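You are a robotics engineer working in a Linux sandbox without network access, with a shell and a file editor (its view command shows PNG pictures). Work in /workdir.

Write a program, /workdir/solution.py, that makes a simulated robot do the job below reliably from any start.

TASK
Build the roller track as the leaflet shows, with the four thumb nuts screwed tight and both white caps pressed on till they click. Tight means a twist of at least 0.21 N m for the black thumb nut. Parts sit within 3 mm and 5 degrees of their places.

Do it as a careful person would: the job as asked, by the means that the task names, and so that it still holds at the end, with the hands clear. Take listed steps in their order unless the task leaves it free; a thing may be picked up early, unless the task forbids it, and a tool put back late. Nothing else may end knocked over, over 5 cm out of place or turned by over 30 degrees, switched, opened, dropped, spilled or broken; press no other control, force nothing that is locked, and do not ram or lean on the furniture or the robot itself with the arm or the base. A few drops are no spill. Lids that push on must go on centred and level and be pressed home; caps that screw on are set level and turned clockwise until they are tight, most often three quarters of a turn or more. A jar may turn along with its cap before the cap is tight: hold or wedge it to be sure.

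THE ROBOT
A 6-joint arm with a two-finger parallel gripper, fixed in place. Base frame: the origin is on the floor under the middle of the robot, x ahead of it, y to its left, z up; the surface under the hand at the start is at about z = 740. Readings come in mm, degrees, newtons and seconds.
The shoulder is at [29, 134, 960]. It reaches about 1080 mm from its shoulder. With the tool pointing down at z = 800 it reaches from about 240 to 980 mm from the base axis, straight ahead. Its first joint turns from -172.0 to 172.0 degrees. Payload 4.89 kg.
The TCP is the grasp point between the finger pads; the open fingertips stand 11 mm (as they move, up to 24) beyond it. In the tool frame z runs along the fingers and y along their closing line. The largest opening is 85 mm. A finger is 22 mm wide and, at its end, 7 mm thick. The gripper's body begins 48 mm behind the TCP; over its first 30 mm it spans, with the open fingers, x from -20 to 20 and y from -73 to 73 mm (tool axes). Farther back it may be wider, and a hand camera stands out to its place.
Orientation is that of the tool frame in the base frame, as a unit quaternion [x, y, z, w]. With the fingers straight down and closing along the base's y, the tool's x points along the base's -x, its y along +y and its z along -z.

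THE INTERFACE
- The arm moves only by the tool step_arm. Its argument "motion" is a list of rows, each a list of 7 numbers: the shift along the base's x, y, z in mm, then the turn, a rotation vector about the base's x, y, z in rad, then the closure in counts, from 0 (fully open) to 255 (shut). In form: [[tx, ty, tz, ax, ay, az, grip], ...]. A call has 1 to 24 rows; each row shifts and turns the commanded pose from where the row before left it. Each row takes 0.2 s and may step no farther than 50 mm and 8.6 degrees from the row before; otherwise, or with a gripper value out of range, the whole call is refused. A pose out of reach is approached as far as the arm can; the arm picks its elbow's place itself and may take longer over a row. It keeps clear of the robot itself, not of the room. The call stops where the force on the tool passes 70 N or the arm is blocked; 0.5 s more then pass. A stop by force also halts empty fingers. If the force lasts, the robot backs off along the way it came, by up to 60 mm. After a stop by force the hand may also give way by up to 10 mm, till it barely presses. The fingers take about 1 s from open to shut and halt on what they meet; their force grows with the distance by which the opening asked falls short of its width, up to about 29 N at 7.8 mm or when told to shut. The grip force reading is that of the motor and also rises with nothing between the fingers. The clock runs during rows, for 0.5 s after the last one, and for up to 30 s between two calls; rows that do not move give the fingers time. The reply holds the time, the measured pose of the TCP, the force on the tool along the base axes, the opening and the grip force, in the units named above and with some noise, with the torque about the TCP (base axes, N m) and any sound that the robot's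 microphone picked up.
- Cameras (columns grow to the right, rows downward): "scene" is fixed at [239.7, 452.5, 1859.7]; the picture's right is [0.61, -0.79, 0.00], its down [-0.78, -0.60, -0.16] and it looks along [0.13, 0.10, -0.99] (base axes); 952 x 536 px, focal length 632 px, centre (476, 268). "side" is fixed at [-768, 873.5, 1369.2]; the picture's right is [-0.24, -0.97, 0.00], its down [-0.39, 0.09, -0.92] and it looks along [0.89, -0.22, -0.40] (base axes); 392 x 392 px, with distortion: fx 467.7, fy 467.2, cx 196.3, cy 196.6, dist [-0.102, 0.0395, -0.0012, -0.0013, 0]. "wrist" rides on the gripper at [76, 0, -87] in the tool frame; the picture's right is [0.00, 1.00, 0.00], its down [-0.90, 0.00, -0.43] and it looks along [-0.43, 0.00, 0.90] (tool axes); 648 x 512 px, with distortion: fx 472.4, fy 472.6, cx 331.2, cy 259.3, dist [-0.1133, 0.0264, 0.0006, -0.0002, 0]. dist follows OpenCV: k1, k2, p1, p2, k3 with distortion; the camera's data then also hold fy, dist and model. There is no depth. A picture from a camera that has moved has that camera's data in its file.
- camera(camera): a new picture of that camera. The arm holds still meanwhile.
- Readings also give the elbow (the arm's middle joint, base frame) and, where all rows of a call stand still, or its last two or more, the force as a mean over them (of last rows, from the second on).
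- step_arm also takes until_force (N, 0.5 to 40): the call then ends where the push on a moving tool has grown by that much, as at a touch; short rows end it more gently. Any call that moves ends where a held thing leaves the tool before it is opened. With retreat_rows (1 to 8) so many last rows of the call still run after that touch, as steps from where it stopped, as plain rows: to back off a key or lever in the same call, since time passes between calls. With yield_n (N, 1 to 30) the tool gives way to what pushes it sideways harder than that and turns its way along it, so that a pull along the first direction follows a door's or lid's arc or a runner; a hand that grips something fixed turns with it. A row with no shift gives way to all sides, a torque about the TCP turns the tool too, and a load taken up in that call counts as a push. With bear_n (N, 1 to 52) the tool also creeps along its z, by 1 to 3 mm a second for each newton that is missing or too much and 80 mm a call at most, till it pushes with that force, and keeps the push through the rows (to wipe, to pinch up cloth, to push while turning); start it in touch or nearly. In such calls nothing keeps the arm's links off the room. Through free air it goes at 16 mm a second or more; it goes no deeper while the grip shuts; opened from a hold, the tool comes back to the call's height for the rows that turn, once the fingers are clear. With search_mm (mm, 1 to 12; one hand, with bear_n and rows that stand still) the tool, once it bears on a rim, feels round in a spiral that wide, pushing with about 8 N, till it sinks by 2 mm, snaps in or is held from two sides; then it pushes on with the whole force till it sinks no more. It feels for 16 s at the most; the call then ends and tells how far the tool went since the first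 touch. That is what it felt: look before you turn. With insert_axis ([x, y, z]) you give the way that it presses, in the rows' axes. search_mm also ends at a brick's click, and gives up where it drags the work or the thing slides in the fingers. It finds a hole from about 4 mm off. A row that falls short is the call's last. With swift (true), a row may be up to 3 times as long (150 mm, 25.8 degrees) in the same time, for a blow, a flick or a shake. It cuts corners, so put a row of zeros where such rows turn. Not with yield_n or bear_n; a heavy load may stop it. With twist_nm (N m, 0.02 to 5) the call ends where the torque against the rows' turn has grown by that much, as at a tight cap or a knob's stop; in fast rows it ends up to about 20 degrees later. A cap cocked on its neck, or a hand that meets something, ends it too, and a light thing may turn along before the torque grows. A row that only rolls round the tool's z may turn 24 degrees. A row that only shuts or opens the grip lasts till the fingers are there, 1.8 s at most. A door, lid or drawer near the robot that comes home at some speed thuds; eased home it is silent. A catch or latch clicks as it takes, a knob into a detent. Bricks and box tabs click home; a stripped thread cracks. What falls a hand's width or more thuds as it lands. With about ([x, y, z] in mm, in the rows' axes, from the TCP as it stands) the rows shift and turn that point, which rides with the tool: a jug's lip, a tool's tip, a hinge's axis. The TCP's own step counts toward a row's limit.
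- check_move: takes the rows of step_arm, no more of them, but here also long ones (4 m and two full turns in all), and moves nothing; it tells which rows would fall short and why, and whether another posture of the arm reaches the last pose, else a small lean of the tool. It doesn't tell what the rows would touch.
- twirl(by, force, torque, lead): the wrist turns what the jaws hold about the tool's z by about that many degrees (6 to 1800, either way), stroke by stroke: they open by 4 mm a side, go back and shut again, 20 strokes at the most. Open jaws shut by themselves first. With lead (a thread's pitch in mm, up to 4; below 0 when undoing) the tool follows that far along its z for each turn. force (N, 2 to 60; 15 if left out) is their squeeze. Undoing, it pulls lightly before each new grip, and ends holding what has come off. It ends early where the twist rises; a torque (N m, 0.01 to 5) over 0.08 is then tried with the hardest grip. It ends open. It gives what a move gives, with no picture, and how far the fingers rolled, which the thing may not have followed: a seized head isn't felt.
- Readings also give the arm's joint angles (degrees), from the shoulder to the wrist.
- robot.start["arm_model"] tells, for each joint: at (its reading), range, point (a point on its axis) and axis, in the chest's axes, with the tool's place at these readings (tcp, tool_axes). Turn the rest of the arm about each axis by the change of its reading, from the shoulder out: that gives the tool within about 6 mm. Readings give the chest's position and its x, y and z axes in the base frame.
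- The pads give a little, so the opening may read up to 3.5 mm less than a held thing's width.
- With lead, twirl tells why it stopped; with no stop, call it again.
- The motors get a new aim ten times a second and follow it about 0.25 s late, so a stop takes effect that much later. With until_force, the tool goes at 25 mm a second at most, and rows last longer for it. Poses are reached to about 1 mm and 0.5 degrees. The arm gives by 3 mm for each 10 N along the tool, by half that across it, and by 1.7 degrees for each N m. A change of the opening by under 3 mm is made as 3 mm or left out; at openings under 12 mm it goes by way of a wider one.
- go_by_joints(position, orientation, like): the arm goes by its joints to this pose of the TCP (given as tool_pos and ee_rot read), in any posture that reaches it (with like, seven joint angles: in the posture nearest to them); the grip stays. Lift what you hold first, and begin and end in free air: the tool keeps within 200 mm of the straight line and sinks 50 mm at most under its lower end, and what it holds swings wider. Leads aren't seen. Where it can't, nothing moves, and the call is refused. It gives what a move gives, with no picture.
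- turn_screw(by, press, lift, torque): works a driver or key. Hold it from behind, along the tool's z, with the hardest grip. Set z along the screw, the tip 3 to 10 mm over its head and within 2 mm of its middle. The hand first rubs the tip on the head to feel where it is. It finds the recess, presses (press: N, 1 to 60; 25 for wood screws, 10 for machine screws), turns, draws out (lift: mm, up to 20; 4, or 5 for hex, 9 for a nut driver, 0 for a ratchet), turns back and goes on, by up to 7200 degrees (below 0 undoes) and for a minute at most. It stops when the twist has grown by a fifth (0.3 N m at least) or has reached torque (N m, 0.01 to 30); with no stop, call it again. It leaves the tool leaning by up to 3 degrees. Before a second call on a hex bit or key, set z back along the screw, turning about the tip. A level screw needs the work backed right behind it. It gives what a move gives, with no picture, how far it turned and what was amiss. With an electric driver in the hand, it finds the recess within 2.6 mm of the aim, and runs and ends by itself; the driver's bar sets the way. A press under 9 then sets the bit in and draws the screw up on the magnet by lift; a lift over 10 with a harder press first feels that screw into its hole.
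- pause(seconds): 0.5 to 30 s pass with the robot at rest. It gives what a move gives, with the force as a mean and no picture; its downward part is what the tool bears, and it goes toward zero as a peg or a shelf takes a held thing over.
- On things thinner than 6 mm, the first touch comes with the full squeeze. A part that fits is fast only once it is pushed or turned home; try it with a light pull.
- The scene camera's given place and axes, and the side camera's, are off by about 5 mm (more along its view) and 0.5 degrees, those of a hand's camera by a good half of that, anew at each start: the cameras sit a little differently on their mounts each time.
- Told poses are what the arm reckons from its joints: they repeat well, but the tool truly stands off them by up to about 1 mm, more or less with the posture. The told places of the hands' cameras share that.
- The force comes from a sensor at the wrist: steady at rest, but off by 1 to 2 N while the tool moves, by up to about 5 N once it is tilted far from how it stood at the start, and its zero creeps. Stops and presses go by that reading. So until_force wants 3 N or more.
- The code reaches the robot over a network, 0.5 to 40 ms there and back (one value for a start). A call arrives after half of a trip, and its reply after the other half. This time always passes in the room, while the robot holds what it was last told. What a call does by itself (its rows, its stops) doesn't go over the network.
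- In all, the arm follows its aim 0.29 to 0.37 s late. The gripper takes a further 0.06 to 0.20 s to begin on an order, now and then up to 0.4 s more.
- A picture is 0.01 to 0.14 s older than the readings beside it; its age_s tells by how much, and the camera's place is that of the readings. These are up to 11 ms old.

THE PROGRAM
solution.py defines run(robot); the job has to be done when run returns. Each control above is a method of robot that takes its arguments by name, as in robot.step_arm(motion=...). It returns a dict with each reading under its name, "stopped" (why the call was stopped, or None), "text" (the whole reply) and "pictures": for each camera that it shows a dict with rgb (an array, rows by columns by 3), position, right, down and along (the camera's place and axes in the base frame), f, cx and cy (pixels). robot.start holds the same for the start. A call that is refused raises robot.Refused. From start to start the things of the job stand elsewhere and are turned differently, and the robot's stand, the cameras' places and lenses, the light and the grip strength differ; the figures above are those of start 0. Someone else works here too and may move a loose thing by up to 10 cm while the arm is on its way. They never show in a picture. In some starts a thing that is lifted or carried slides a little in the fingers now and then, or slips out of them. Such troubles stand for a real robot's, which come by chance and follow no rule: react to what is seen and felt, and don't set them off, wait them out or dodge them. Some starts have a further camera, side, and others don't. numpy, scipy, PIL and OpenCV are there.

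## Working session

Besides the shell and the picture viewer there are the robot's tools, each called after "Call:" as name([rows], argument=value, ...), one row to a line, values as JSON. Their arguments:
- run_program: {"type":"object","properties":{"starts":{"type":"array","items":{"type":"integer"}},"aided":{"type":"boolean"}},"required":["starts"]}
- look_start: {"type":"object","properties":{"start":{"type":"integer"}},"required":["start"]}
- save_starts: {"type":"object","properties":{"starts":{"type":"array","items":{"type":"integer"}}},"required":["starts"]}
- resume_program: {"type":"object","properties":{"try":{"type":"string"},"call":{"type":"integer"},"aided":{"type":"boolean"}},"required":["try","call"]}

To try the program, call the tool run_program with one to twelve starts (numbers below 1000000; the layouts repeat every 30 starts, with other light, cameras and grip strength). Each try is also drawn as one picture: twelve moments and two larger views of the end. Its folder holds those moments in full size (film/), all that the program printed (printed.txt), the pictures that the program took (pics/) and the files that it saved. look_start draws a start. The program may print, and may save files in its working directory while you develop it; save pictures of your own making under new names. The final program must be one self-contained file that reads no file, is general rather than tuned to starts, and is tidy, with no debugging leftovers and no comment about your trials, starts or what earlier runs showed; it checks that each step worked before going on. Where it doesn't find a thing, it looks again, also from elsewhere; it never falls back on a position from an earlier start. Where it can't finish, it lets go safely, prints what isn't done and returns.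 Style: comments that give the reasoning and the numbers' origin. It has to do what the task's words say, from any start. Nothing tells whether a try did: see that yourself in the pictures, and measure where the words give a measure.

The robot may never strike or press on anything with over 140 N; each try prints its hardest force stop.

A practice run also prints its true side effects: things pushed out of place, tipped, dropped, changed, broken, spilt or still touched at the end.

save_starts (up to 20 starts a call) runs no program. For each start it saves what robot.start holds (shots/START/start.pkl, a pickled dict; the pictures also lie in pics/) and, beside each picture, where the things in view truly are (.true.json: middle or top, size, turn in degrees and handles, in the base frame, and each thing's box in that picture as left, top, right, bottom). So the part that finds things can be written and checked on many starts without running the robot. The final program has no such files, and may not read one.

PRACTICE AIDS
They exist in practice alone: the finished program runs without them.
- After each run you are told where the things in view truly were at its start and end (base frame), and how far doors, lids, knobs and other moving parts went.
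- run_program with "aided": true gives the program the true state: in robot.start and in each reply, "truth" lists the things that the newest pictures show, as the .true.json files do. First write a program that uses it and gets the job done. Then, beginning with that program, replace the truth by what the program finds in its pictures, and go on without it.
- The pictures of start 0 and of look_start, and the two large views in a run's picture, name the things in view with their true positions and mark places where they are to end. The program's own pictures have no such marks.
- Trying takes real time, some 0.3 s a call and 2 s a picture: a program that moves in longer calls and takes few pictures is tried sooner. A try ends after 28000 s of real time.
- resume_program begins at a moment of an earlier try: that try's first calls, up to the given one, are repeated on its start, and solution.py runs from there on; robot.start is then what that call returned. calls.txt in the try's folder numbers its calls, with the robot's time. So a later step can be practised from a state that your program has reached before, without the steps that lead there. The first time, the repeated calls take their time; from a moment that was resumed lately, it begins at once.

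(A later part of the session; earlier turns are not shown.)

```bash
cd /workdir; cat src/p3*.py src/p4*.py
```

```text
# ---------------------------------------------------------------------------------------------
# Pictures
# ---------------------------------------------------------------------------------------------

class View:
    """A picture with its camera. For the wrist camera, opening tells what the fingers hide and
    mount how the camera really sits against its told place."""

    def __init__(self, picture, opening=None, mount=Pose()):
        self.rgb = picture["rgb"].astype(np.float32)
        u, _, vt = np.linalg.svd(np.column_stack([picture[k] for k in ("right", "down", "along")]))
        self.told = Pose(picture["position"], u @ vt)
        self.tool = self.told @ CAMERA.inv()
        self.f = np.array([picture["f"], picture.get("fy", picture["f"])])
        self.c = np.array([picture["cx"], picture["cy"]])
        self.dist = np.array(picture.get("dist", np.zeros(5)), float)
        self.opening = opening
        self.maps = {}
        self.set_mount(mount)

    def set_mount(self, mount, margin=4):
        self.pose = self.told @ mount
        self.free = np.zeros(self.rgb.shape[:2], np.uint8)
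        self.free[3:-3, 3:-3] = 1
        if self.opening is not None:
            self.hide([self.tool(hull) for hull in finger_hulls(self.opening)], margin)

    def hide(self, hulls, margin):
        for hull in hulls:
            outline = cv2.convexHull(self.project(hull).astype(np.int32))
            cv2.fillConvexPoly(self.free, outline, 0)
            cv2.polylines(self.free, [outline], True, 0, 2 * margin)

    def flat(self, points, pose=None):
        pose = pose or self.pose
        d = (points - pose.p) @ pose.R
        return d[..., :2] / np.maximum(d[..., 2:], 1.0)

    def project(self, points, pose=None):
        flat = self.flat(points, pose)
        x, y = flat[..., 0], flat[..., 1]
        k1, k2, p1, p2, k3 = self.dist
        r2 = np.minimum(x * x + y * y, 1.2)     # beyond the corners the lens model folds back
        g = 1 + r2 * (k1 + r2 * (k2 + r2 * k3))
        bent = [x * g + p2 * r2 + 2 * x * (p1 * y + p2 * x), y * g + p1 * r2 + 2 * y * (p1 * y + p2 * x)]
        return np.clip(np.stack(bent, -1) * self.f + self.c, -2e4, 2e4)

    def likeness(self, colour):
        """0 to 1 for each pixel. Ratios of the channels don't mind shadows; the mat, whose green
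        is known, takes out the camera's cast and exposure."""
        if colour not in self.maps:
            log = np.log(cv2.GaussianBlur(self.rgb, (0, 0), 1.0) + 4)
            light = log[..., 1]
            a, b = light - log[..., 0], log[..., 2] - light
            mat = (a > 0.3) & (b < 0) & (b > -0.45)
            if mat.mean() > 0.02:
                a, b = a - np.median(a[mat]) + 0.55, b - np.median(b[mat]) - 0.15
            light = light - (np.median(light[mat]) if mat.mean() > 0.02 else np.log(75))
            grey = ramp(np.hypot(a - 0.09, b - 0.07), 0.32, 0.18)
            self.maps = {"green": ramp(a - b, 0.3, 0.6) * ramp(a, 0.1, 0.3), "blue": ramp(b, 0.3, 0.55),
                         "yellow": ramp(-b, 0.55, 0.95), "red": ramp(-a, 0.35, 0.85),
                         "black": grey * ramp(light, 0.3, 0), "white": grey * ramp(light, -0.1, 0.35),
                         "steel": grey * ramp(light, -0.5, -0.1), "grey": grey, "dark": -light}
            self.maps = {name: image.astype(np.float32) for name, image in self.maps.items()}
        return self.maps[colour]


def sample(image, pixels):
    pixels = pixels.astype(np.float32)
    return cv2.remap(image, pixels[..., 0], pixels[..., 1], cv2.INTER_LINEAR)


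def along_line(view, pose, corners, spacing=3):
    """Points about every `spacing` px round a closed line, with their pixels and outward normals."""
    ahead = np.roll(corners, -1, 0) - corners
    px = view.project(pose(corners))
    ends = np.concatenate([[0], np.cumsum(np.linalg.norm(np.roll(px, -1, 0) - px, axis=1) + 1e-9)])
    n = int(np.clip(ends[-1] / spacing, 12, 500))
    s = (np.arange(n) + 0.5) * ends[-1] / n
    i = np.searchsorted(ends, s) - 1
    points = corners[i] + ahead[i] * ((s - ends[i]) / (ends[i + 1] - ends[i]))[:, None]
    pixels = view.project(pose(points))
    tangents = unit(view.project(pose(points + 0.1 * unit(ahead[i]))) - pixels)
    sense = 1 if cv2.contourArea(view.flat(pose(corners)).astype(np.float32), oriented=True) > 0 else -1
    return points, pixels, tangents[:, ::-1] * [sense, -sense]


def find_edges(view, image, pixels, normals, reach, least):
    """The strongest step within reach across each normal, to a fraction of a pixel. In a colour
    picture any step counts, in a likeness only a fall. Also tells which points could be seen and
    which had a step of at least `least`."""
    steps = np.arange(-reach - 1.5, reach + 1.6, 0.5)
    lines = pixels[:, None] + steps[None, :, None] * normals[:, None]
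    sideways = (normals[:, ::-1] * [1, -1])[:, None]
    profile = sum(sample(image, lines + k * sideways) for k in (-1.2, 0, 1.2)) / 3
    slope = profile[:, :-4] - profile[:, 4:]
    slope = np.linalg.norm(slope, axis=-1) if slope.ndim == 3 else slope
    at = steps[2:-2]
    k = np.argmax(slope[:, 1:-1] * (1 - 0.3 * (at[1:-1] / reach) ** 2), 1) + 1
    a, b, c = (slope[np.arange(len(k)), k + d] for d in (-1, 0, 1))
    offset = at[k] + 0.5 * np.clip(0.5 * (c - a) / np.maximum(2 * b - a - c, 1e-6), -1, 1)
    found = pixels + offset[:, None] * normals
    seen = (sample(view.free, np.stack([pixels, found], 1)) > 0).all(1)
    return found, seen, seen & (b > least) & (b >= 0.97 * np.maximum(a, c))


def solve(residuals, spread, scale, so_far=0):
    """The step that best clears the residuals, with Cauchy weights against false edges. spread is
    how far each unknown is expected to go in all, so_far how far it has gone."""
    n = len(spread)
    hold = np.diag(1 / np.asarray(spread, float) ** 2)
    x = np.zeros(n)
    r = residuals(x)
    J = np.column_stack([(residuals(1e-3 * e) - r) / 1e-3 for e in np.eye(n)])
    for _ in range(6):
        e = r + J @ x
        w = 1 / (1 + (e / scale) ** 2)
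        x = x - np.linalg.solve(J.T @ (J * w[:, None]) + hold, J.T @ (w * e) + hold @ (x + so_far))
    return x


def visible_lines(view, kind, pose):
    """(sort, points, pixels, normals) for each line of a part that this view should show."""
    outlines = [hull[cv2.convexHull(view.flat(pose(hull)).astype(np.float32), returnPoints=False)[:, 0]]
                for hull in kind.hulls]
    for corners in outlines:
        points, pixels, normals = along_line(view, pose, corners)
        outer = np.ones(len(points), bool)
        for other in outlines:
            if other is not corners:
                shape = view.project(pose(other)).astype(np.float32)
                outer &= [cv2.pointPolygonTest(shape, tuple(p), False) < 0 for p in pixels]
        if outer.any():
            yield "outline", points[outer], pixels[outer], normals[outer]
    eye = pose.inv()(view.pose.p)
    for sort, lines in (("crease", kind.creases), ("hole", kind.holes)):
        for corners, normal in lines:
            if unit(eye - corners.mean(0)) @ normal > 0.3:
                yield sort, *along_line(view, pose, corners, 1.5 if sort == "hole" else 3)


def match_lines(view, kind, pose, reach):
    """Where the part's lines really are. From afar only the part's colour and the dark of its
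    holes tell its edges from others; close up the plain picture is sharper."""
    for sort, points, pixels, normals in visible_lines(view, kind, pose):
        if sort == "hole":
            edges = find_edges(view, view.likeness("dark"), pixels, normals, min(reach, 6), 0.08)
        elif reach <= 3:
            edges = find_edges(view, view.rgb, pixels, normals, reach, 7)
        elif sort == "outline":
            edges = find_edges(view, view.likeness(kind.colour), pixels, normals, reach, 0.12)
        else:
            continue
        yield sort, points, pixels, normals, *edges


FREE, FLAT = (20, 20, 20, 30, 30, 30), (20, 20, 0.01, 0.01, 0.01, 5)
WIDE, NARROW = (24, 12, 6, 4, 3, 2, 2), (5, 3, 3, 2, 2)


def fit(kind, pose, views, spread=FREE, reaches=WIDE):
    """Draws a part's pose onto its edges in the views, looking for them within so many px each time.
    spread: see solve; along and about the part's axes."""
    if kind.axis is not None:           # a spin about its own axis doesn't show
        spread = np.where(np.r_[0, 0, 0, kind.axis], 0.01, spread)
    moved = np.zeros(6)
    for reach in reaches:
        matches = []
        for view in views:
            lines = [(points[good], found[good], normals[good])
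                     for _, points, _, normals, found, _, good in match_lines(view, kind, pose, reach)]
            if lines:
                matches.append((view, *map(np.vstack, zip(*lines))))
        if not matches:
            break

        def residuals(x):
            there = pose.nudged(x)
            return np.concatenate([((view.project(there(points)) - found) * normals).sum(1)
                                   for view, points, found, normals in matches])

        step = solve(residuals, spread, max(0.5, reach / 4), moved)
        pose, moved = pose.nudged(step), moved + step
    return pose


def judge(kind, pose, views):
    """How well the views bear a pose out, as (evidence, agreement). The evidence ranks poses: each
    point of a line adds to it if an edge is there and takes from it if not, so a pose gains nothing
    by hiding holes and notches. The agreement, from 0 to 1, tells a part from a look-alike."""
    hits = {"colour": [], "outline": [], "crease": [], "hole": []}
    for view in views:
        for sort, points, pixels, normals, found, seen, good in match_lines(view, kind, pose, 3):
            hits[sort].extend((good * np.exp(-((found - pixels) ** 2).sum(1) / 3))[seen])
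            if sort == "outline":
                # A roller's flanks mirror what is round it, so its colour is taken nearer to its middle.
                inside = view.project(pose(points * (0.9, 0.3, 0.3))) if kind is ROLLER else pixels - 3 * normals
                hits["colour"].extend(sample(view.likeness(kind.colour), inside[None])[0][seen])
    if len(hits["outline"]) < 20:
        return -np.inf, 0.0
    evidence = sum(np.sum(hits[sort]) - 0.4 * len(hits[sort]) for sort in ("outline", "crease", "hole"))
    return evidence, np.sqrt(np.mean(hits["colour"]) * np.mean(hits["outline"] + hits["hole"]))


def likeliest(kind, poses, views):
    """The agreement and the pose of the one with the most evidence."""
    (_, agreement), pose = max(((judge(kind, pose, views), pose) for pose in poses), key=lambda result: result[0])
    return agreement, pose


def measure(kind, guesses, views):
    """The best fit from any of the guesses, with its agreement. Shaded sides can draw a free fit
    askew, so each guess is also fitted without letting it tip at first."""
    poses = [fit(kind, guess, views) for guess in guesses]
    for guess in guesses:
        untipped = fit(kind, guess, views, np.r_[FREE[:3], np.where(np.abs(guess.R[2]) > 0.9, 30, 0.01)])
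        poses.append(fit(kind, untipped, views, FREE, NARROW))
    return likeliest(kind, poses, views)


# ---------------------------------------------------------------------------------------------
# The arm
# ---------------------------------------------------------------------------------------------

class Trouble(Exception):
    """A step did not go as it should."""


TROUBLES = (Trouble, ValueError, cv2.error)     # a fit to a picture that shows nothing can fail in the numbers


class Arm:
    """Moves, and what the arm can reach.

    The arm misses its commanded pose by up to 2 mm: steadily within one place, but with 0.3 mm of
    scatter from move to move. So `aim`, the pose that the commands lead to, is carried along from
    row to row, and mended by the mean of the misses since the last long move."""

    # From arm_model: the wrist's middle lies 242 behind the TCP and 134 beside the plane of the
    # arm, a link of 100 joins it to the forearm, and upper arm and forearm span 817 when straight.
    HAND, SIDE, LINK = 242, 134, 100
    STRETCH = (185, 810)
    ROLL = 160                          # the last joint turns 175 either way

    def __init__(self, robot):
        self.robot = robot
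        self.hub = np.add(robot.start["chest position"], robot.start["arm_model"]["point"][0])
        self.closure, self.sounds = 0, []
        self.read(robot.start)
        self.aim, self.readings = self.at, 1

    def read(self, reply):
        self.at = Pose(reply["tool_pos"], Rotation.from_quat(reply["ee_rot"]).as_matrix())
        self.opening = reply["opening"]
        self.force, self.torque = np.array(reply["ft_force"]), np.array(reply["ft_torque"])
        self.stopped, self.short = reply["stopped"], "out of reach" in reply["text"]
        if reply.get("heard"):
            self.sounds.append(reply["heard"])

    def wrist(self, p, z):
        """The wrist link's direction, the forearm's end and the arm's stretch for a TCP at p along z."""
        w = p - self.HAND * z - self.hub
        heading = np.arctan2(w[1], w[0]) - np.arcsin(min(1, self.SIDE / np.hypot(w[0], w[1])))
        side = np.array([-np.sin(heading), np.cos(heading), 0])
        link = unit(cross(side, z))
        end = w + self.LINK * link - self.SIDE * side
        return link, self.hub + end, np.linalg.norm(end)

    def roll(self, pose):
        link = self.wrist(pose.p, pose.R[:, 2])[0]
        return np.degrees(np.arctan2(-link @ pose.R[:, 1], link @ pose.R[:, 0]))

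    def with_roll(self, p, z, roll):
        return Pose(p, rotation(z * roll) @ axes(self.wrist(p, z)[0], z))

    def reaches(self, pose, slack=0):
        """slack: so many mm and degrees of the reserve in the limits may be used up."""
        _, end, stretch = self.wrist(pose.p, pose.R[:, 2])
        on_stand = end[2] < self.hub[2] - 95 and np.linalg.norm((end - self.hub)[:2]) < 195 - slack    # by check_move
        return (self.STRETCH[0] - slack < stretch < self.STRETCH[1] + slack
                and abs(self.roll(pose)) < self.ROLL + slack and not on_stand)

    def balls(self, pose, opening):
        """Middles and radii of points and balls that cover the hand and the wrist's joints."""
        link, end, _ = self.wrist(pose.p, pose.R[:, 2])
        fingers = finger_points(round(opening))
        joint = pose.p - self.HAND * pose.R[:, 2] + self.LINK * link
        return (np.vstack([pose(fingers), pose(HAND_BALLS[:, :3]), joint, end]),
                np.concatenate([np.zeros(len(fingers)), HAND_BALLS[:, 3], [62, 62]]))

    def send(self, rows, **options):
        """Runs rows, 24 to a call, till they end or the arm stops."""
        for i in range(0, len(rows), 24):
            motion = [[*map(float, row), self.closure] for row in rows[i:i + 24]]
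            try:
                self.read(self.robot.step_arm(motion=motion, **options))
            except self.robot.Refused as refusal:
                raise Trouble(f"a move was refused: {refusal}") from None
            if self.stopped or self.short:
                self.aim = self.at
                if "left the tool" in (self.stopped or ""):
                    raise Trouble("the part has slipped out of the fingers")
                return
            for row in rows[i:i + 24]:
                self.aim = Pose(self.aim.p + row[:3], rotation(np.degrees(row[3:])) @ self.aim.R)

    def rows(self, poses, step, turn=8.5):
        rows, last = [], self.aim
        for pose in poses:
            shift, twist = pose.p - last.p, rotation_vector(pose.R @ last.R.T)
            n = int(max(np.linalg.norm(shift) / step, np.linalg.norm(twist) / turn)) + 1
            rows += [np.concatenate([shift, np.radians(twist)]) / n] * n
            last = pose
        return rows

    def mend(self):
        self.readings += 1
        self.aim = self.aim.shifted((self.at.p - self.aim.p) / self.readings)

    def move(self, *poses, step=45):
        """Through free air. The last row stands still, as the arm follows its aim 0.35 s late."""
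        rows = self.rows(poses, step)
        self.send(rows + [np.zeros(6)])
        if np.linalg.norm(self.at.p - poses[-1].p) > 8:
            self.aim = self.at
            raise Trouble(f"the arm fell short: {self.stopped or 'out of reach'}")
        if np.linalg.norm(np.abs(rows).sum(0) * [1, 1, 1, 600, 600, 600]) > 70:
            self.aim, self.readings = self.at, 0
        self.mend()

    def feel(self, pose, force, step=3):
        """Straight towards a pose till the push has grown by `force`. Tells whether it has."""
        start = self.aim
        self.send(self.rows([pose], step), until_force=force)
        if self.stopped:                # the commanded pose stays on the line, as far along as the tool got
            way = unit(pose.p - start.p)
            self.aim = pose.shifted(way * (way @ (self.at.p - pose.p)))
        else:
            self.mend()
        return bool(self.stopped)

    def bear(self, force, search=None):
        """Presses straight down, feeling round in a spiral of that width if it is given. That can
        leave the commanded pose some mm off the tool, which only the next move shows."""
        options = {"search_mm": search} if search else {}
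        self.send([np.zeros(6)] * 3, bear_n=force, insert_axis=[0, 0, -1], **options)
        self.aim, self.readings = self.at, 0

    def rest(self):
        """Stands still, which gives the force as a mean."""
        self.send([np.zeros(6)] * 2)

    def grip(self, opening):
        """The opening falls evenly from 85 at count 0; asking for 0 gives the firmest hold."""
        closure = int(round(255 * (1 - opening / 85)))
        if closure != self.closure:
            self.closure = closure
            self.rest()

    def picture(self, mount):
        reply = self.robot.camera(camera="wrist")
        view = View(reply["pictures"]["wrist"], self.opening, mount)
        self.at = view.tool             # the picture's axes have one more digit than ee_rot
        self.aim = Pose(self.aim.p, self.at.R)
        return view
```

```bash
cd /workdir; cat src/p5*.py
```

```text
# ---------------------------------------------------------------------------------------------
# The bench: where things are, and the ways between them
# ---------------------------------------------------------------------------------------------

def find_mat(view):
    """The plate's rough pose from a scene picture: the green mat, with the plate as a gap in it,
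    is sought as a pattern on the level of the table."""
    step, span = 5, np.arange(-1300, 1300, 5.0)
    grid = np.dstack([*np.meshgrid(span, span), np.full((len(span),) * 2, PLATE_OVER_FLOOR + MAT_Z)])
    green = sample(view.likeness("green"), view.project(grid))
    around = np.dstack(np.meshgrid(*[np.arange(-520, 521, step)] * 2))

    def match(yaw):
        x, y = np.moveaxis(around @ rotation(Z * yaw)[:2, :2], -1, 0)
        outside = np.maximum(np.abs(x) - MAT_X[1], np.abs(y - np.mean(MAT_Y)) - np.ptp(MAT_Y) / 2)
        pattern = np.select([(np.abs(x) < PLATE[0]) & (np.abs(y) < PLATE[1]), outside < 0, outside < 30], [-1, 1, -1])
        _, best, _, at = cv2.minMaxLoc(cv2.matchTemplate(green, pattern.astype(np.float32), cv2.TM_CCORR))
        return best / (pattern > 0).sum(), yaw, span[at[0]] + 520, span[at[1]] + 520

    rough = max(map(match, range(0, 360, 6)))[1]
    _, yaw, x, y = max(map(match, range(rough - 4, rough + 5)))
    return Pose((x, y, PLATE_OVER_FLOOR), rotation(Z * yaw))


def calibrate(plate, views, z_spread):
    """Fits the plate's pose and the wrist camera's mount together to the edges of plate and mat.
    Views with different turns of the hand tell the two apart. Also gives the median miss in px."""
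    outlines = ((rectangle((-PLATE[0], PLATE[0]), (-PLATE[1], PLATE[1]), 0), -1),
                (rectangle(MAT_X, MAT_Y, MAT_Z), 1))
    mount, moved = Pose(), np.zeros(10)
    for reach in (35, 20, 10, 5, 3, 2, 2):
        matches = []
        for view in views:
            view.set_mount(mount, 15 if reach > 5 else 5)
            for corners, green_inside in outlines:
                points, pixels, normals = along_line(view, plate, corners, 5)
                if reach > 3:
                    image, least = green_inside * view.likeness("green"), 0.12
                else:
                    image, least = view.rgb, 6
                found, _, good = find_edges(view, image, pixels, normals, reach, least)
                if green_inside < 0:    # where the plate's side shows, its top edge is not the outline
                    outward = np.where(np.abs(points[:, :1]) > PLATE[0] - 0.01, X, Y) * np.sign(points)
                    good &= ((plate.inv()(view.pose.p) - points) * outward).sum(1) < -5
                matches.append((view, points[good], found[good], normals[good]))

        def changed(x):
            return plate.nudged(np.r_[x[:3], 0, 0, x[3]]), mount.nudged(x[4:])

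        def residuals(x):
            there, camera = changed(x)
            return np.concatenate([((view.project(there(points), view.told @ camera) - found) * normals).sum(1)
                                   for view, points, found, normals in matches])

        # The mount is off by about 3 mm and 0.3 degrees; the table is level.
        step = solve(residuals, [50, 50, z_spread, 5, 3, 3, 3, 0.3, 0.3, 0.3], max(0.4, reach / 5), moved)
        misses = np.abs(residuals(step))
        (plate, mount), moved = changed(step), moved + step
    for view in views:
        view.set_mount(mount)
    return plate, mount, np.median(misses) if len(misses) > 500 else np.inf


def squared(kind, pose):
    """The same pose with the part's y level if it is round, and its z not downward if it may be either.
    A nut or cap that seems to lean by less than 8 degrees stands flat: the pictures are no better."""
    x, _, z = pose.R.T
    if kind.axis is X:
        return Pose(pose.p, axes(x, unit(Z - x * x[2])))
    if kind.axis is Z:
        return Pose(pose.p, axes(Z, z) if abs(z[2]) < 0.99 else axes(x, Z * np.sign(z[2])))
    if kind in (BAR, STOP) and z[2] < -0.7:
        return pose.nudged(np.r_[0, 0, 0, 180 * X])
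    return pose


class Part:
    def __init__(self, kind, pose):
        self.kind, self.pose, self.mounted = kind, pose, False
        self.turned = 0                 # degrees that a nut has been screwed on

    def is_same(self, other):
        return self.kind is other.kind and np.linalg.norm(self.pose.p - other.pose.p) < 12


class Bench:
    """What is known of the table, and the arm's ways and looks over it."""

    SAFE = 72                           # over the plate: 8 above the highest thing, a cap on its pin
    LEAFLET = unit(np.array([0, 1, -0.5]))      # it leans back by about 30 degrees, from y = 130 on

    def __init__(self, robot):
        self.robot, self.arm = robot, Arm(robot)
        self.table, self.plate = None, None     # the plate's frame as it lay at first, and as it lies now
        self.mount, self.bias = Pose(), Pose()  # the errors of the camera's told place and of a glance
        self.parts, self.doubtful, self.stale = [], [], False
        self.held, self.grasp = None, None      # the part in the hand and its pose in the tool's frame
        self.lost = None                        # a part that fell, with the place under the hand at the time

    # Ways

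    def obstacles(self, *without):
        """(pose, half sizes) of boxes round all that is known, the table and the mat first."""
        return ([(self.table @ pose, half) for pose, half in FURNITURE]
                + [(self.plate @ pose, half) for pose, half in FITTINGS]
                + [(part.pose, part.kind.half) for part in self.parts if part not in (*without, self.held)])

    def leaflet_gap(self, points, radii):
        local = self.table.inv()(points)
        gap = ([0, 130, TABLE_Z] - local) @ self.LEAFLET
        return (np.maximum(gap, np.abs(local[:, 0]) - 320) - radii).min()

    def clearance(self, pose, opening, without=None):
        """The least distance from the hand to anything known."""
        points, radii = self.arm.balls(pose, opening)
        near = [solid for solid in self.obstacles(without) if box_distance(pose.p, *solid) < 330]
        return min([self.leaflet_gap(points, radii)] + [(box_distance(points, *b) - radii).min() for b in near])

    def aloft(self, pose):
        """The nearest pose, turned alike, that is above everything, off the leaflet and in reach."""
        for _ in range(40):
            points, radii = self.arm.balls(pose, self.arm.opening)
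            if self.held:
                points = np.vstack([points, (pose @ self.grasp)(self.held.kind.corners)])
                radii = np.append(radii, np.zeros(8))
            over_table = self.table.inv()(points)[:, 1] + radii > TABLE_Y[0] - 25
            low = self.table.p[2] + self.SAFE - (points[:, 2] - radii)[over_table].min(initial=np.inf)
            near = 10 - self.leaflet_gap(points, radii)
            far = self.arm.wrist(pose.p, pose.R[:, 2])[2] - self.arm.STRETCH[1]
            if max(low, near, far) < 0.5:
                break
            pose = pose.shifted(max(low, 0) * Z - max(near, 0) * self.table.R[:, 1]
                                + max(far, 0) * level(self.arm.hub - pose.p))
        return pose

    def travel(self, goal):
        """Up, across and down. The last joint's angle changes evenly, so it never winds up."""
        arm = self.arm
        ends = [(pose.p, pose.R[:, 2], arm.roll(pose)) for pose in (arm.aim, goal)]
        (p0, z0, roll0), (p1, z1, roll1) = ends
        n = int(max(np.linalg.norm(p1 - p0) / 38, np.hypot(roll1 - roll0, angle(z0, z1)) / 7)) + 1
        way = [self.aloft(arm.with_roll(p0 + t * (p1 - p0), unit(z0 + t * (z1 - z0)), roll0 + t * (roll1 - roll0)))
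               for t in np.linspace(0, 1, n + 1)]
        arm.move(*way, goal, step=49)

    def fingertip(self, point):
        """The pose of the shut hand, upright if reach allows, whose tips are at a point."""
        out = level(point - self.arm.hub)
        for lean in range(0, 45, 2):
            R = rotation(cross(out, Z) * lean) @ axes(-out, -Z)
            pose = Pose(point - tip_length(0) * R[:, 2], R)
            if self.arm.reaches(pose.shifted(50 * Z)):
                break
        return pose

    # Looks

    def look(self, target, distance, heading=0, slant=25):
        """A wrist picture of a point. heading is the way the camera faces, from straight out; slant
        its angle from the vertical (25 with the tool upright). Where reach falls short, the hand
        leans out; for a steep view it may rather turn round the line of sight, which keeps the view."""
        out = level(target - self.arm.hub)
        facing = rotation(Z * heading) @ out
        upright = rotation(cross(facing, Z) * (slant - 25)) @ axes(-facing, -Z)
        sight = CAMERA(unit(np.array([0, 0.08, 1])) * distance)     # a little off centre, away from the fingers
        options = itertools.product(range(0, 61, 4), (0, 180, 160, -160) if slant < 10 else (0,))
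        for lean, spin in sorted(options, key=lambda option: option[0] + 20 * bool(option[1])):
            R = rotation(cross(out, Z) * lean) @ upright @ rotation(CAMERA.R[:, 2] * spin)
            pose = Pose(target - R @ sight, R)
            if self.arm.reaches(pose):
                break
        if self.arm.closure:            # the jaws open wide only where there is room
            self.arm.move(self.aloft(self.arm.aim))
            self.arm.grip(85)
        self.travel(self.aloft(pose))
        return self.arm.picture(self.mount)

    def overview(self, heading=0):
        """Pictures that cover the mat and the table round it, each spot at least twice."""
        xs = (-480, -330, -170, 0, 170, 330)
        if self.table.inv()(self.arm.at.p)[0] > 0:
            xs = xs[::-1]
        return [self.look(self.table([x, -85, MAT_Z]), 430, heading, 15) for x in xs]

    def close_views(self, kind, pose):
        """Views from several sides. A long part is seen across, so that both its ends are in the
        picture, and a rail also from behind, as its notches may face either way."""
        if kind.half[0] < 50:
            return [self.look(pose.p, 215, heading) for heading in (-45, 0, 45)]
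        along = level(pose.R[:, 0])
        across = bearing(pose.p - self.arm.hub, along) % 180 - 90
        looks = [(-0.35, across, 28), (0.35, across, 5)]
        if kind is RAIL:
            looks.append((0, across - np.copysign(150, across), 35))
        return [self.look(pose.p + shift * kind.half[0] * along, 120 + kind.half[0], heading, slant)
                for shift, heading, slant in looks]

    # The plate

    def find_plate(self):
        """Finds the plate and learns how the camera sits. Gives the pictures that were taken for it."""
        scene = self.robot.start["pictures"]["scene"]
        for _ in range(3):
            self.table = self.plate = find_mat(View(scene))
            views = self.overview()
            for x, y, heading, slant in ((90, -10, -80, 20), (60, 20, -30, 35), (0, -30, 0, 10),
                                         (-60, 20, 30, 35), (-90, -10, 80, 20)):
                views.append(self.look(self.table([x, y, 0]), 260, heading, slant))
            plate, self.mount, miss = calibrate(self.table, views, 5)
            if miss < 0.6:
                break
            scene = self.robot.camera(camera="scene")["pictures"]["scene"]      # the arm is elsewhere now
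        else:
            raise Trouble("the base plate was not found")
        # Pictures mix up the plate's height with the camera's; a light touch on it settles that.
        touch = self.fingertip(plate([0, -50, 0]))
        self.arm.grip(0)
        self.travel(touch.shifted(25 * Z))
        if not self.arm.feel(touch.shifted(-8 * Z), 4):
            raise Trouble("the base plate is not where it was seen")
        self.arm.rest()
        self.table, self.mount, _ = calibrate(plate.shifted((self.arm.at.p - touch.p)[2] * Z), views, 0.01)
        self.plate = self.table
        self.bias = self.glance()[1].inv() @ self.plate
        return views

    def glance(self):
        """(agreement, pose) of the plate in one picture. It is always the same view of edges that no
        mounted part can hide, so its error of about 1 mm stays the same too, and is taken out."""
        view = self.look(self.plate.p, 330, bearing(self.plate.p - self.arm.hub, self.plate.R[:, 1]), 30)
        view.hide([self.plate(hull) for hull in TRACK], 3)
        view.hide([part.pose(part.kind.points) for part in self.parts if not part.mounted], 3)
        agreement, pose = likeliest(BASE, [fit(BASE, self.plate, [view], FLAT, r) for r in (NARROW, WIDE)], [view])
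        return agreement, pose @ self.bias

    def follow_plate(self):
        """The plate lies loose on the mat, so it is looked at again after every step and every mishap.
        Glances differ by up to 0.7 mm; only a greater change is taken over, and then checked by another."""
        was, headings = self.plate, [0, 25]
        for _ in range(6):
            agreement, seen = self.glance()
            if agreement > 0.65:
                if np.linalg.norm(seen(BASE.points) - self.plate(BASE.points), axis=1).max() < 1:
                    break
                self.plate = seen
            elif headings:
                views = self.overview(headings.pop(0))[1:5]
                guesses = [was @ Pose(shift) for shift in box(range(-100, 101, 25), range(-100, 101, 25), [0])]
                self.plate = likeliest(BASE, [fit(BASE, guess, views, FLAT) for guess in guesses], views)[1]
        else:
            self.plate = was
            raise Trouble("the base plate is not to be seen")
        for part in self.parts:
            if part.mounted:
                part.pose = self.plate @ was.inv() @ part.pose

    # Loose parts

    def ground(self, points):
        """The points moved up or down on to the table, the mat, the plate or the track."""
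        local = self.plate.inv()(points)
        local[..., 2] = np.select([(np.abs(local[..., :2]) < PLATE).all(-1),
                                   within(self.table.inv()(points), MAT_X, MAT_Y)], [0, MAT_Z], TABLE_Z)
        for part in self.parts:
            if part.mounted and part.kind in (RAIL, ROLLER):        # 10 wider, which bridges the gaps between them
                over = (np.abs(part.pose.inv()(points)[..., :2]) < part.kind.half[:2] + 10).all(-1)
                top = part.pose.p[2] + part.kind.half[2] - self.plate.p[2]
                local[..., 2] = np.where(over, np.maximum(local[..., 2], top), local[..., 2])
        return self.plate(local)

    def colour_map(self, kind, views, grid):
        """How much of a kind's colour the views show at each point of a grid, and where none sees it."""
        known = [part.pose(part.kind.points) for part in self.parts if part.mounted and part.kind is kind]
        if kind in (CAP, NUT):          # a roller's gleam is as white as a cap, its ends are as black as a nut
            known += [part.pose(ROLLER.points) for part in self.parts if part.kind is ROLLER]
        if kind is NUT:                 # and so is the plate
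            known.append(self.plate(np.vstack([BASE.points, BASE.points + MAT_Z * Z])))
        liked, seen = np.zeros((2, *grid.shape[:2]), np.float32)
        for view in views:
            likeness = view.likeness(kind.colour) * view.free
            for points in known:
                cv2.fillConvexPoly(likeness, cv2.convexHull(view.project(points).astype(np.int32)), 0)
            pixels = view.project(grid)
            liked += sample(likeness, pixels)
            seen += sample(view.free, pixels)
        local = self.table.inv()(grid)  # the floor and the leaflet show all colours
        liked *= within(local, TABLE_X, TABLE_Y) & ~within(local, (-320, 320), (125, np.inf))
        return liked / np.maximum(seen, 1), seen == 0

    def sightings(self, kind, views, near=None):
        """(score, rough pose), best first, where the views show a kind's colour within its footprint
        and not round it. The search covers the table, or 250 mm round the point `near`."""
        step = 2
        low, high = np.array([-640, -420]), np.array([640, 380])
        if near is not None:
            low, high = (self.table.inv()(near)[:2] + side * 250 for side in (-1, 1))
        x, y = np.meshgrid(*(np.arange(a, b, step) for a, b in zip(low, high)))
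        middle = self.ground(self.table(np.dstack([x, y, 0 * x]))) + kind.half[2] * Z
        # Of a roller it is the upper side that looks like steel.
        liked, unseen = self.colour_map(kind, views, middle + 9 * Z * (kind is ROLLER))
        length, width = (71, 11) if kind is ROLLER else kind.half[:2]
        span = np.arange(-int(length / step) - 6, int(length / step) + 7) * step
        around = np.dstack(np.meshgrid(span, span))
        scores, yaws = np.zeros((2, *x.shape))
        for yaw in [0] if kind.axis is Z else range(0, 180, 2 if length > 100 else 4):
            local = np.abs(around @ rotation(Z * yaw)[:2, :2])
            outside = np.linalg.norm(local, axis=-1) - width if kind.axis is Z else (local - [length, width]).max(-1)
            inner, rim = outside < 0, (outside > 5) & (outside < 10)
            score = (cv2.filter2D(liked, -1, inner / inner.sum())
                     - cv2.filter2D(liked + unseen, -1, rim / rim.sum()))
            yaws[score > scores] = yaw
            scores = np.maximum(scores, score)
        found = []
        while len(found) < kind.count + 4 and scores.max() > (0.3 if kind.axis is Z else 0.4):
            at = np.unravel_index(scores.argmax(), scores.shape)
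            pose = Pose(middle[at], self.table.R @ rotation(Z * yaws[at]))
            found.append((scores[at], pose))
            scores[box_distance(middle, pose, kind.half + 60 * Z) < 7] = 0
        return found

    def missing(self, kind):
        return kind.count - sum(part.kind is kind and part.mounted for part in self.parts)

    def survey(self, views):
        """Finds the loose parts anew. Weak sightings are kept apart, to be looked at if need be."""
        self.parts, self.doubtful, self.stale = [part for part in self.parts if part.mounted], [], False
        for kind in filter(self.missing, KINDS):
            for rank, (score, pose) in enumerate(self.sightings(kind, views)):
                part = Part(kind, fit(kind, pose, views, (8, 8, 3, 3, 3, 3)))
                (self.parts if rank < self.missing(kind) and score > 0.55 else self.doubtful).append(part)

    def inspect(self, part):
        """Measures a part from close by. Tells whether one was found about where it was thought to be."""
        kind = part.kind
        for _ in range(2):
            views = self.close_views(kind, part.pose)
            found = [pose for _, pose in self.sightings(kind, views, part.pose.p)]
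            if not found:
                return False
            rough = min(found, key=lambda pose: np.linalg.norm(pose.p - part.pose.p))
            centred = np.linalg.norm((rough.p - part.pose.p)[:2]) < 25
            part.pose = rough
            if centred:
                break
        agreement, pose = measure(kind, [rough @ Pose(R=lie) for lie in kind.lies], views)
        if kind in (RAIL, BAR):
            # Long edges fit anywhere along their length, and a rail's four ways round share one
            # outline. Only ends, holes and notches tell, and a fit finds those within 4 mm.
            flips = both(turns(X, 0, 180), END_FOR_END) if kind is RAIL else turns(X, 0)
            guesses = [pose @ Pose(shift * X, flip) for shift in range(-40, 41, 8) for flip in flips]
            agreement, pose = likeliest(kind, [fit(kind, guess, views, FREE, NARROW) for guess in guesses], views)
        part.pose = squared(kind, pose)
        # Print on the mat and gleams on the track may fit too, but only as a part that is sunk into them.
        fixed = self.obstacles(*[other for other in self.parts if not other.mounted])
        return agreement > 0.55 and min(box_distance(pose.p, *solid) for solid in fixed) > kind.half.min() - 4

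    def on_plate(self, part):
        return (np.abs(self.plate.inv()(part.pose.p)[:2]) < PLATE).all()

    def loose(self, kind):
        """Yields the loose parts of a kind, each freshly measured: first what has fallen or lies in
        the way on the plate, then the nearer ones, which makes room for a hand that leans."""
        if self.stale:
            self.survey(self.overview())
        sure = sorted((part for part in self.parts if not part.mounted),
                      key=lambda part: (not self.on_plate(part), np.linalg.norm(part.pose.p - self.arm.hub)))
        candidates, found, self.lost = [self.lost] * bool(self.lost) + sure + self.doubtful, [], None
        for part in candidates:
            if part.kind is kind and len(found) < self.missing(kind) and not any(map(part.is_same, found)):
                self.parts = [other for other in self.parts if other is not part]
                self.doubtful = [other for other in self.doubtful if other is not part]
                if self.inspect(part) and not any(map(part.is_same, found)):
                    self.parts = [other for other in self.parts if other.mounted or not part.is_same(other)] + [part]
                    found.append(part)
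                    yield part
```

```bash
cd /workdir; cat src/p6*.py
```

```text
# ---------------------------------------------------------------------------------------------
# Taking parts up and putting them down
# ---------------------------------------------------------------------------------------------

def way_out(tool):
    """The direction in which the hand comes and goes: as near to straight up as the pads allow."""
    y = tool.R[:, 1]
    return unit(Z - y * y[2])


def grasps(kind, floors, pitches=None):
    """(cost, the tool's pose in the part's frame) for the ways to hold a part. floors lists, in the
    part's frame, each way that is up while it is held, and how far the pads must keep above its foot."""
    low, high = kind.band
    line = np.linspace(low, high, 15)[:, None] * Z
    pitches = pitches or (range(-180, 180, 5) if kind.axis is Z else range(-40, 41, 10))
    for pitch, side, along, depth in itertools.product(pitches, (1, -1), kind.holds, (1, -2, -4.5)):
        z = rotation(Y * pitch) @ -Z
        if any(angle(-z, up) > STEEPEST for up, _ in floors):
            continue
        x = cross(side * Y, z)
        middle = -side * along * X
        tip = middle + (low + high) / 2 * Z + ((high - low) / 2 + depth) * z
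        for up, gap in floors * 2:
            lowest = tip @ up - 11 * abs(x @ up) - (kind.width / 2 + 5) * abs(up[1])
            tip += up * [1, 0, 1] / (1 - up[1] ** 2) * max(0, (kind.points @ up).min() + gap - lowest)
        covered = (((line + middle - tip) @ z < 0) & (np.abs((line + middle - tip) @ x) < 11)).mean()
        if covered > 0.3:
            cost = 30 * (1 - covered) + 20 * bool(along) + 5 * (1 - depth)
            yield cost, Pose(tip - tip_length(kind.width) * z, np.column_stack([x, side * Y, z]))


class Handling(Bench):
    """Goals are lists of (cost, pose) for a part; a grasp is the tool's pose in the part's frame."""

    HOVER = 45
    BERTH = 1.5                         # that the fingers keep from other things, where they can

    def __init__(self, robot):
        super().__init__(robot)
        self.failed = []                # poses of the hand in which it did not get hold of a part
        self.berth = self.BERTH

    def hand_cost(self, tool, rise):
        """What speaks against this pose of the hand, or None where it or the way to it is out of reach."""
        lean, slack = tilt(tool, -Z), 5 * bool(self.held)       # a part is never held quite as it was planned
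        poses = [tool.shifted(rise * way) for way in (0, Z, way_out(tool))]
        if lean > STEEPEST + slack or not all(self.arm.reaches(pose, slack) for pose in poses):
            return None
        roll = abs(self.arm.roll(tool))
        tried = sum(np.linalg.norm(tool.p - other.p) < 8 and np.abs(tool.R - other.R).max() < 0.2
                    for other in self.failed)
        return lean + lean ** 2 / 100 + 0.04 * roll + 0.1 * max(0, roll - 120) + 25 * tried

    def room(self, tool, part, margins):
        """The first of the margins by which the jaws can stand wider than the part on their way in.
        Once it is held there is less choice, and the fingers feel their way."""
        least = -3 if self.held else self.berth
        for margin in margins:
            if all(self.clearance(tool.shifted(h * way_out(tool)), part.kind.width + margin, part) > least
                   for h in (0, 12, 30)):
                return margin
        return None

    def best_goal(self, part, grasp, goals, rise):
        """The best of the goals for a part that is held so, with the hand's cost added, or None."""
        options = [(cost, self.hand_cost(goal @ grasp, rise), goal) for cost, goal in goals]
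        options = sorted(((cost + more, goal) for cost, more, goal in options if more is not None), key=lambda o: o[0])
        return next((option for option in options[:40] if self.room(option[1] @ grasp, part, (5,))), None)

    def plan(self, part, goals, rise, gap=3, ways=None):
        """The best (part's pose, grasp, margin) that also leads to one of the goals, or None."""
        up = goals[0][1].R[2]
        kind, options = part.kind, []
        # A hand that must lean across a block can take it askew, with wider jaws: the pads tip it square.
        for spin, skew in itertools.product(kind.alike, (0, 7, -7, 14, -14, 21, -21) if kind.axis is None else (0,)):
            pose = part.pose @ Pose(R=spin @ rotation(X * skew))
            margins = [m for m in (16, 11, 7, 4) if m >= 4 + 2 * np.ptp(kind.band) * np.sin(np.radians(abs(skew)))]
            for cost, grasp in ways or grasps(kind, [(pose.R[2], 2.2), (up, gap)]):
                more = self.hand_cost(pose @ grasp, self.HOVER)
                if more is not None:
                    cost += more + 4 * abs(skew)
                    options.append((cost, angle(-grasp.R[:, 2], up), pose, grasp, margins or [16]))
        best, placings = (np.inf, None), {}
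        for cost, least, pose, grasp, margins in sorted(options, key=lambda option: option[0] + option[1]):
            if cost + least > best[0]:
                break
            key = tuple(np.round([*grasp.p, *grasp.R[:, 0]], 1))
            if placings.get(key, True) and (margin := self.room(pose @ grasp, part, margins)):
                if key not in placings:
                    placings[key] = self.best_goal(part, grasp, goals, rise)
                if placings[key] and (total := cost + placings[key][0] + 80 / margin) < best[0]:
                    best = total, (pose, grasp, margin)
        return best[1]

    def ease(self, tool, force, way, stages):
        """Comes up to a pose against `way`, by feel and in stages, each of which mends the aim.
        Tells whether it touched something."""
        return any(self.arm.feel(tool.shifted(height * way), force, 4) for height in stages)

    def rise(self):
        """Goes up by feel, so that nothing is dragged along. Tells whether the hand came free.
        8 N is well over the weight of any part, and less than it takes to lift the plate."""
        return not self.arm.feel(self.aloft(self.arm.aim).shifted(Z), 8, 20)

    def holding(self, kind):
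        return -4.5 < self.arm.opening - kind.width < 2      # the pads give by up to 3.5

    def take(self, part, pose, grasp, margin):
        """Grips the part and lifts it."""
        arm, kind, tool = self.arm, part.kind, pose @ grasp
        way = way_out(tool)
        self.travel(tool.shifted(self.HOVER * way))
        view = arm.picture(self.mount)
        there = squared(kind, pose) if kind.axis is X else part.pose
        if likeliest(kind, [fit(kind, there, [view], (1,) * 6, NARROW)], [view])[0] < 0.45:
            self.failed.append(tool)
            raise Trouble(f"the {kind.name} is no longer where it was")
        arm.grip(kind.width + margin)
        blocked = self.ease(tool, 6, way, (20, 8, 0)) and way @ (arm.at.p - tool.p) > 2.5
        if not blocked:
            arm.grip(0)
        if blocked or not self.holding(kind):
            self.failed.append(tool)
            self.let_go(kind, margin)
            raise Trouble(f"the fingers did not get round the {kind.name}")
        # The pads turn the part square to them and bring it to their middle.
        held = arm.at.inv() @ pose
        held = held.turned(swing(held.R[:, 1], grasp.R[1]), held(grasp.p * [1, 0, 0]))
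        part.pose, self.held, self.grasp = pose, part, held.shifted(-held(grasp.p * [1, 0, 0])[1] * Y)
        if not self.rise():
            self.failed.append(tool)
            raise Trouble(f"the {kind.name} is caught on something")

    def has_slid(self):
        """Looks how the part sits in the fingers, and notes a change. A block can slide and turn in the
        plane of the pads. A round part hangs from its middle, so it only slides down; of the shiny
        roller one picture can't tell that, and it is left to be felt."""
        kind, view = self.held.kind, self.arm.picture(self.mount)
        spread = (0.01 if kind is BAR else 8, 0.3, 8, 0.2, 10, 0.1)     # a bar shows no mark along its length
        if kind.axis is not None:
            spread = (0.01, 0.3, 8, 0.01, 0.01, 0.01)
        guess = view.tool @ self.grasp
        agreement, pose = likeliest(kind, [fit(kind, guess, [view], spread, r) for r in (NARROW, WIDE)], [view])
        if agreement < 0.3 or not self.holding(kind):
            raise Trouble(f"the {kind.name} is not in the fingers as it should be")
        slid = np.linalg.norm(pose(kind.corners) - guess(kind.corners), axis=1).max()
        if slid > 1.8 and kind is not ROLLER:       # a picture is good to about 0.5
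            self.grasp = view.tool.inv() @ pose
            return True
        return False

    def release(self, kind, margin):
        if self.held:
            self.held.pose, self.held = self.arm.at @ self.grasp, None
        self.arm.grip(kind.width + margin)

    def let_go(self, kind, margin=7):
        """Opens just enough and withdraws."""
        self.release(kind, margin)
        if self.arm.feel(self.arm.aim.shifted(25 * way_out(self.arm.aim)), 8, 10):
            raise Trouble(f"the fingers did not come off the {kind.name}")

    def bring(self, goals, rise):
        """Carries the held part to `rise` over the best goal and looks at it again.
        Gives that goal, and the tool's pose for it."""
        for _ in range(3):
            option = self.best_goal(self.held, self.grasp.inv(), goals, rise)
            if option is None:
                raise Trouble(f"the {self.held.kind.name} can't be brought to its place as it is held")
            goal = option[1]
            self.travel((goal @ self.grasp.inv()).shifted(rise * Z))
            if not self.has_slid():
                break
        return goal, goal @ self.grasp.inv()

    def spots(self, part, count):
        """Upright poses on the mat, near the part and the robot and with room all round."""
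        kind = part.kind
        grid = box(np.arange(-410, 200, 15), np.arange(-205, 100, 15), [MAT_Z + kind.half[2]])
        places, found = self.table(grid), []
        for yaw in (0,) if kind.axis is Z else (0, 90):
            skin = grid[:, None] + fill(kind.corners, 25) @ rotation(Z * yaw).T
            room = np.min([box_distance(self.table(skin), *solid) for solid in self.obstacles(part)[2:]], (0, 2))
            edge = np.minimum(skin[..., :2] - [MAT_X[0], MAT_Y[0]], [MAT_X[1], MAT_Y[1]] - skin[..., :2]).min((1, 2))
            costs = (0.02 * np.linalg.norm(places - part.pose.p, axis=1) + 0.3 * np.maximum(60 - room, 0)
                     + 0.3 * np.maximum(40 - edge, 0) + 0.03 * np.linalg.norm(places - self.arm.hub, axis=1))
            found += [(cost, Pose(place, self.table.R @ rotation(Z * yaw)))
                      for cost, place, free in zip(costs, places, (room > 15) & (edge > 3)) if free]
        chosen = []
        for cost, pose in sorted(found, key=lambda spot: spot[0]):
            if len(chosen) < count and all(np.linalg.norm(pose.p - other.p) > 40 for _, other in chosen):
                chosen.append((cost, pose))
        return chosen

    def shift(self, part, goals, gap, rise=30):
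        """Sets a part down on one of the goals on the mat, still holding it. Tells whether there was a way."""
        plan = goals and self.plan(part, goals, rise, gap)
        if plan:
            self.take(part, *plan)
            self.ease(self.bring(goals, rise)[1], 3.5, Z, (12, 3, -2))
        return bool(plan)

    def topple(self, part):
        """Turns a block on to its next face. The pads can't get under it, so it is taken by its top 7 mm
        and stood on one edge at 30 degrees, as far as the lower finger has room. The jaws loosen, and
        as the hand draws away on an arc round that edge, the upper pad tips the block over."""
        depth, lean = 7, 30
        kind, (_, y, z) = part.kind, part.pose.R.T
        on_side = abs(y[2]) > abs(z[2])
        up, fall = (np.sign(y[2]) * y, -z) if on_side else (-z, y)
        length, width, height = 2 * kind.half[[0, 2, 1] if on_side else [0, 1, 2]]
        lying = Kind(kind.name, kind.colour, 1, (length, width, height), band=(height / 2 - depth, height / 2), lies=[],
                     alike=turns(Z, 0) if on_side and kind is RAIL else END_FOR_END)
        stand_in = Part(lying, Pose(part.pose.p, axes(cross(fall, up), up)))
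        roll = rotation(X * -lean)      # its top goes towards its +y
        lift = -(lying.corners @ roll[2]).min() - kind.half[2]
        goals = [(cost, spot @ Pose(lift * Z, end @ roll))
                 for cost, spot in self.spots(part, 12) for end in END_FOR_END]
        self.parts[self.parts.index(part)] = stand_in
        try:
            if not self.shift(stand_in, goals, -np.inf, 70):        # reach is needed for the drawing away
                return False
            self.release(lying, 2)      # any looser, a wide block would rock back past the pad
            spoke = np.array([0, -width, height - depth])           # from the edge to the upper pad's tip
            arc = np.linspace(0, np.degrees(np.arctan2(width, height)) + 15 - lean, 6)      # 15 past the balance
            poses = [self.arm.aim.shifted(stand_in.pose.R @ (R @ spoke - spoke)) for R in turns(-X, *arc[1:])]
            away = poses[-1].shifted(12 * (level(stand_in.pose.R[:, 1]) + Z))
            self.arm.send(self.arm.rows(poses + [away], 3), until_force=10)
            self.let_go(lying, 8)
            return True
        finally:
            self.parts[self.parts.index(stand_in)] = part
            part.pose = stand_in.pose

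    def restage(self, part):
        """Brings a part a step nearer to standing upright and handy on the mat, if there is a way. A turn about
        the closing line is limited to some 120 degrees, so one that is upside down goes by way of its side."""
        kind = part.kind
        if kind.axis is None and tilt(part.pose) > 45:
            return self.topple(part)
        spots = self.spots(part, 3)
        upright = [Pose(R=spin) for spin in (kind.alike if kind.axis is Z else END_FOR_END)]
        # On its side, its top is to point across or towards the robot, from where it is then taken.
        on_side = [Pose(Z * (kind.half[0] - kind.half[2]), R)
                   for R in both(turns(Y, -90), turns(Z, *range(0, 181, 30)))]
        # Where the leaning pads' corners would meet the mat first, the part is let go just above it.
        for lies, fall in itertools.product([upright, on_side] if kind.axis is Z else [upright], (0, 6)):
            goals = [(cost, (spot @ lie).shifted(fall * Z)) for cost, spot in spots for lie in lies]
            if self.shift(part, goals, 2.2 - fall):
                self.let_go(kind)
                return True
        return False

    def fetch(self, kind, goals, rise, ways=None):
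        """Finds a loose part and takes it so that it can be brought to one of the goals. Where none
        can be had, the table is looked at from other sides, and the fingers make do with less room."""
        headings, self.berth = [0, 25, -25], self.BERTH
        for _ in range(7):
            awkward = []
            for part in self.loose(kind):
                plan = tilt(part.pose) < (8 if kind.axis is Z else 45) and self.plan(part, goals, rise, 3, ways)
                if plan:
                    self.take(part, *plan)
                    return part
                awkward.append(part)
                if self.on_plate(part):
                    break
            if not any(map(self.restage, awkward)):
                if not headings:
                    break
                self.survey(self.overview(headings.pop(0)))
                self.berth -= 1.5 * bool(awkward)
        raise Trouble(f"there is no {kind.name} that can be taken")

    def recover(self):
        """After trouble: what is still in the fingers goes back where it lay, unless it is caught,
        and the hand gets clear. Anything may have moved, so all is looked at anew."""
        arm, part = self.arm, self.held
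        self.stale = True
        arm.rest()
        if part and not self.holding(part.kind):
            under = arm.at @ self.grasp
            self.lost = Part(part.kind, Pose(self.ground(under.p) + part.kind.half[2] * Z, axes(under.R[:, 0], Z)))
            self.held = None
        elif part:
            if self.rise():
                tool = part.pose @ self.grasp.inv()
                self.travel(tool.shifted(40 * Z))
                self.ease(tool, 4, Z, (12, 0))
            self.let_go(part.kind)
        if not self.rise():
            arm.grip(min(85, arm.opening + 12))
            if not self.rise():
                raise Trouble("the hand is caught")
        self.follow_plate()
```

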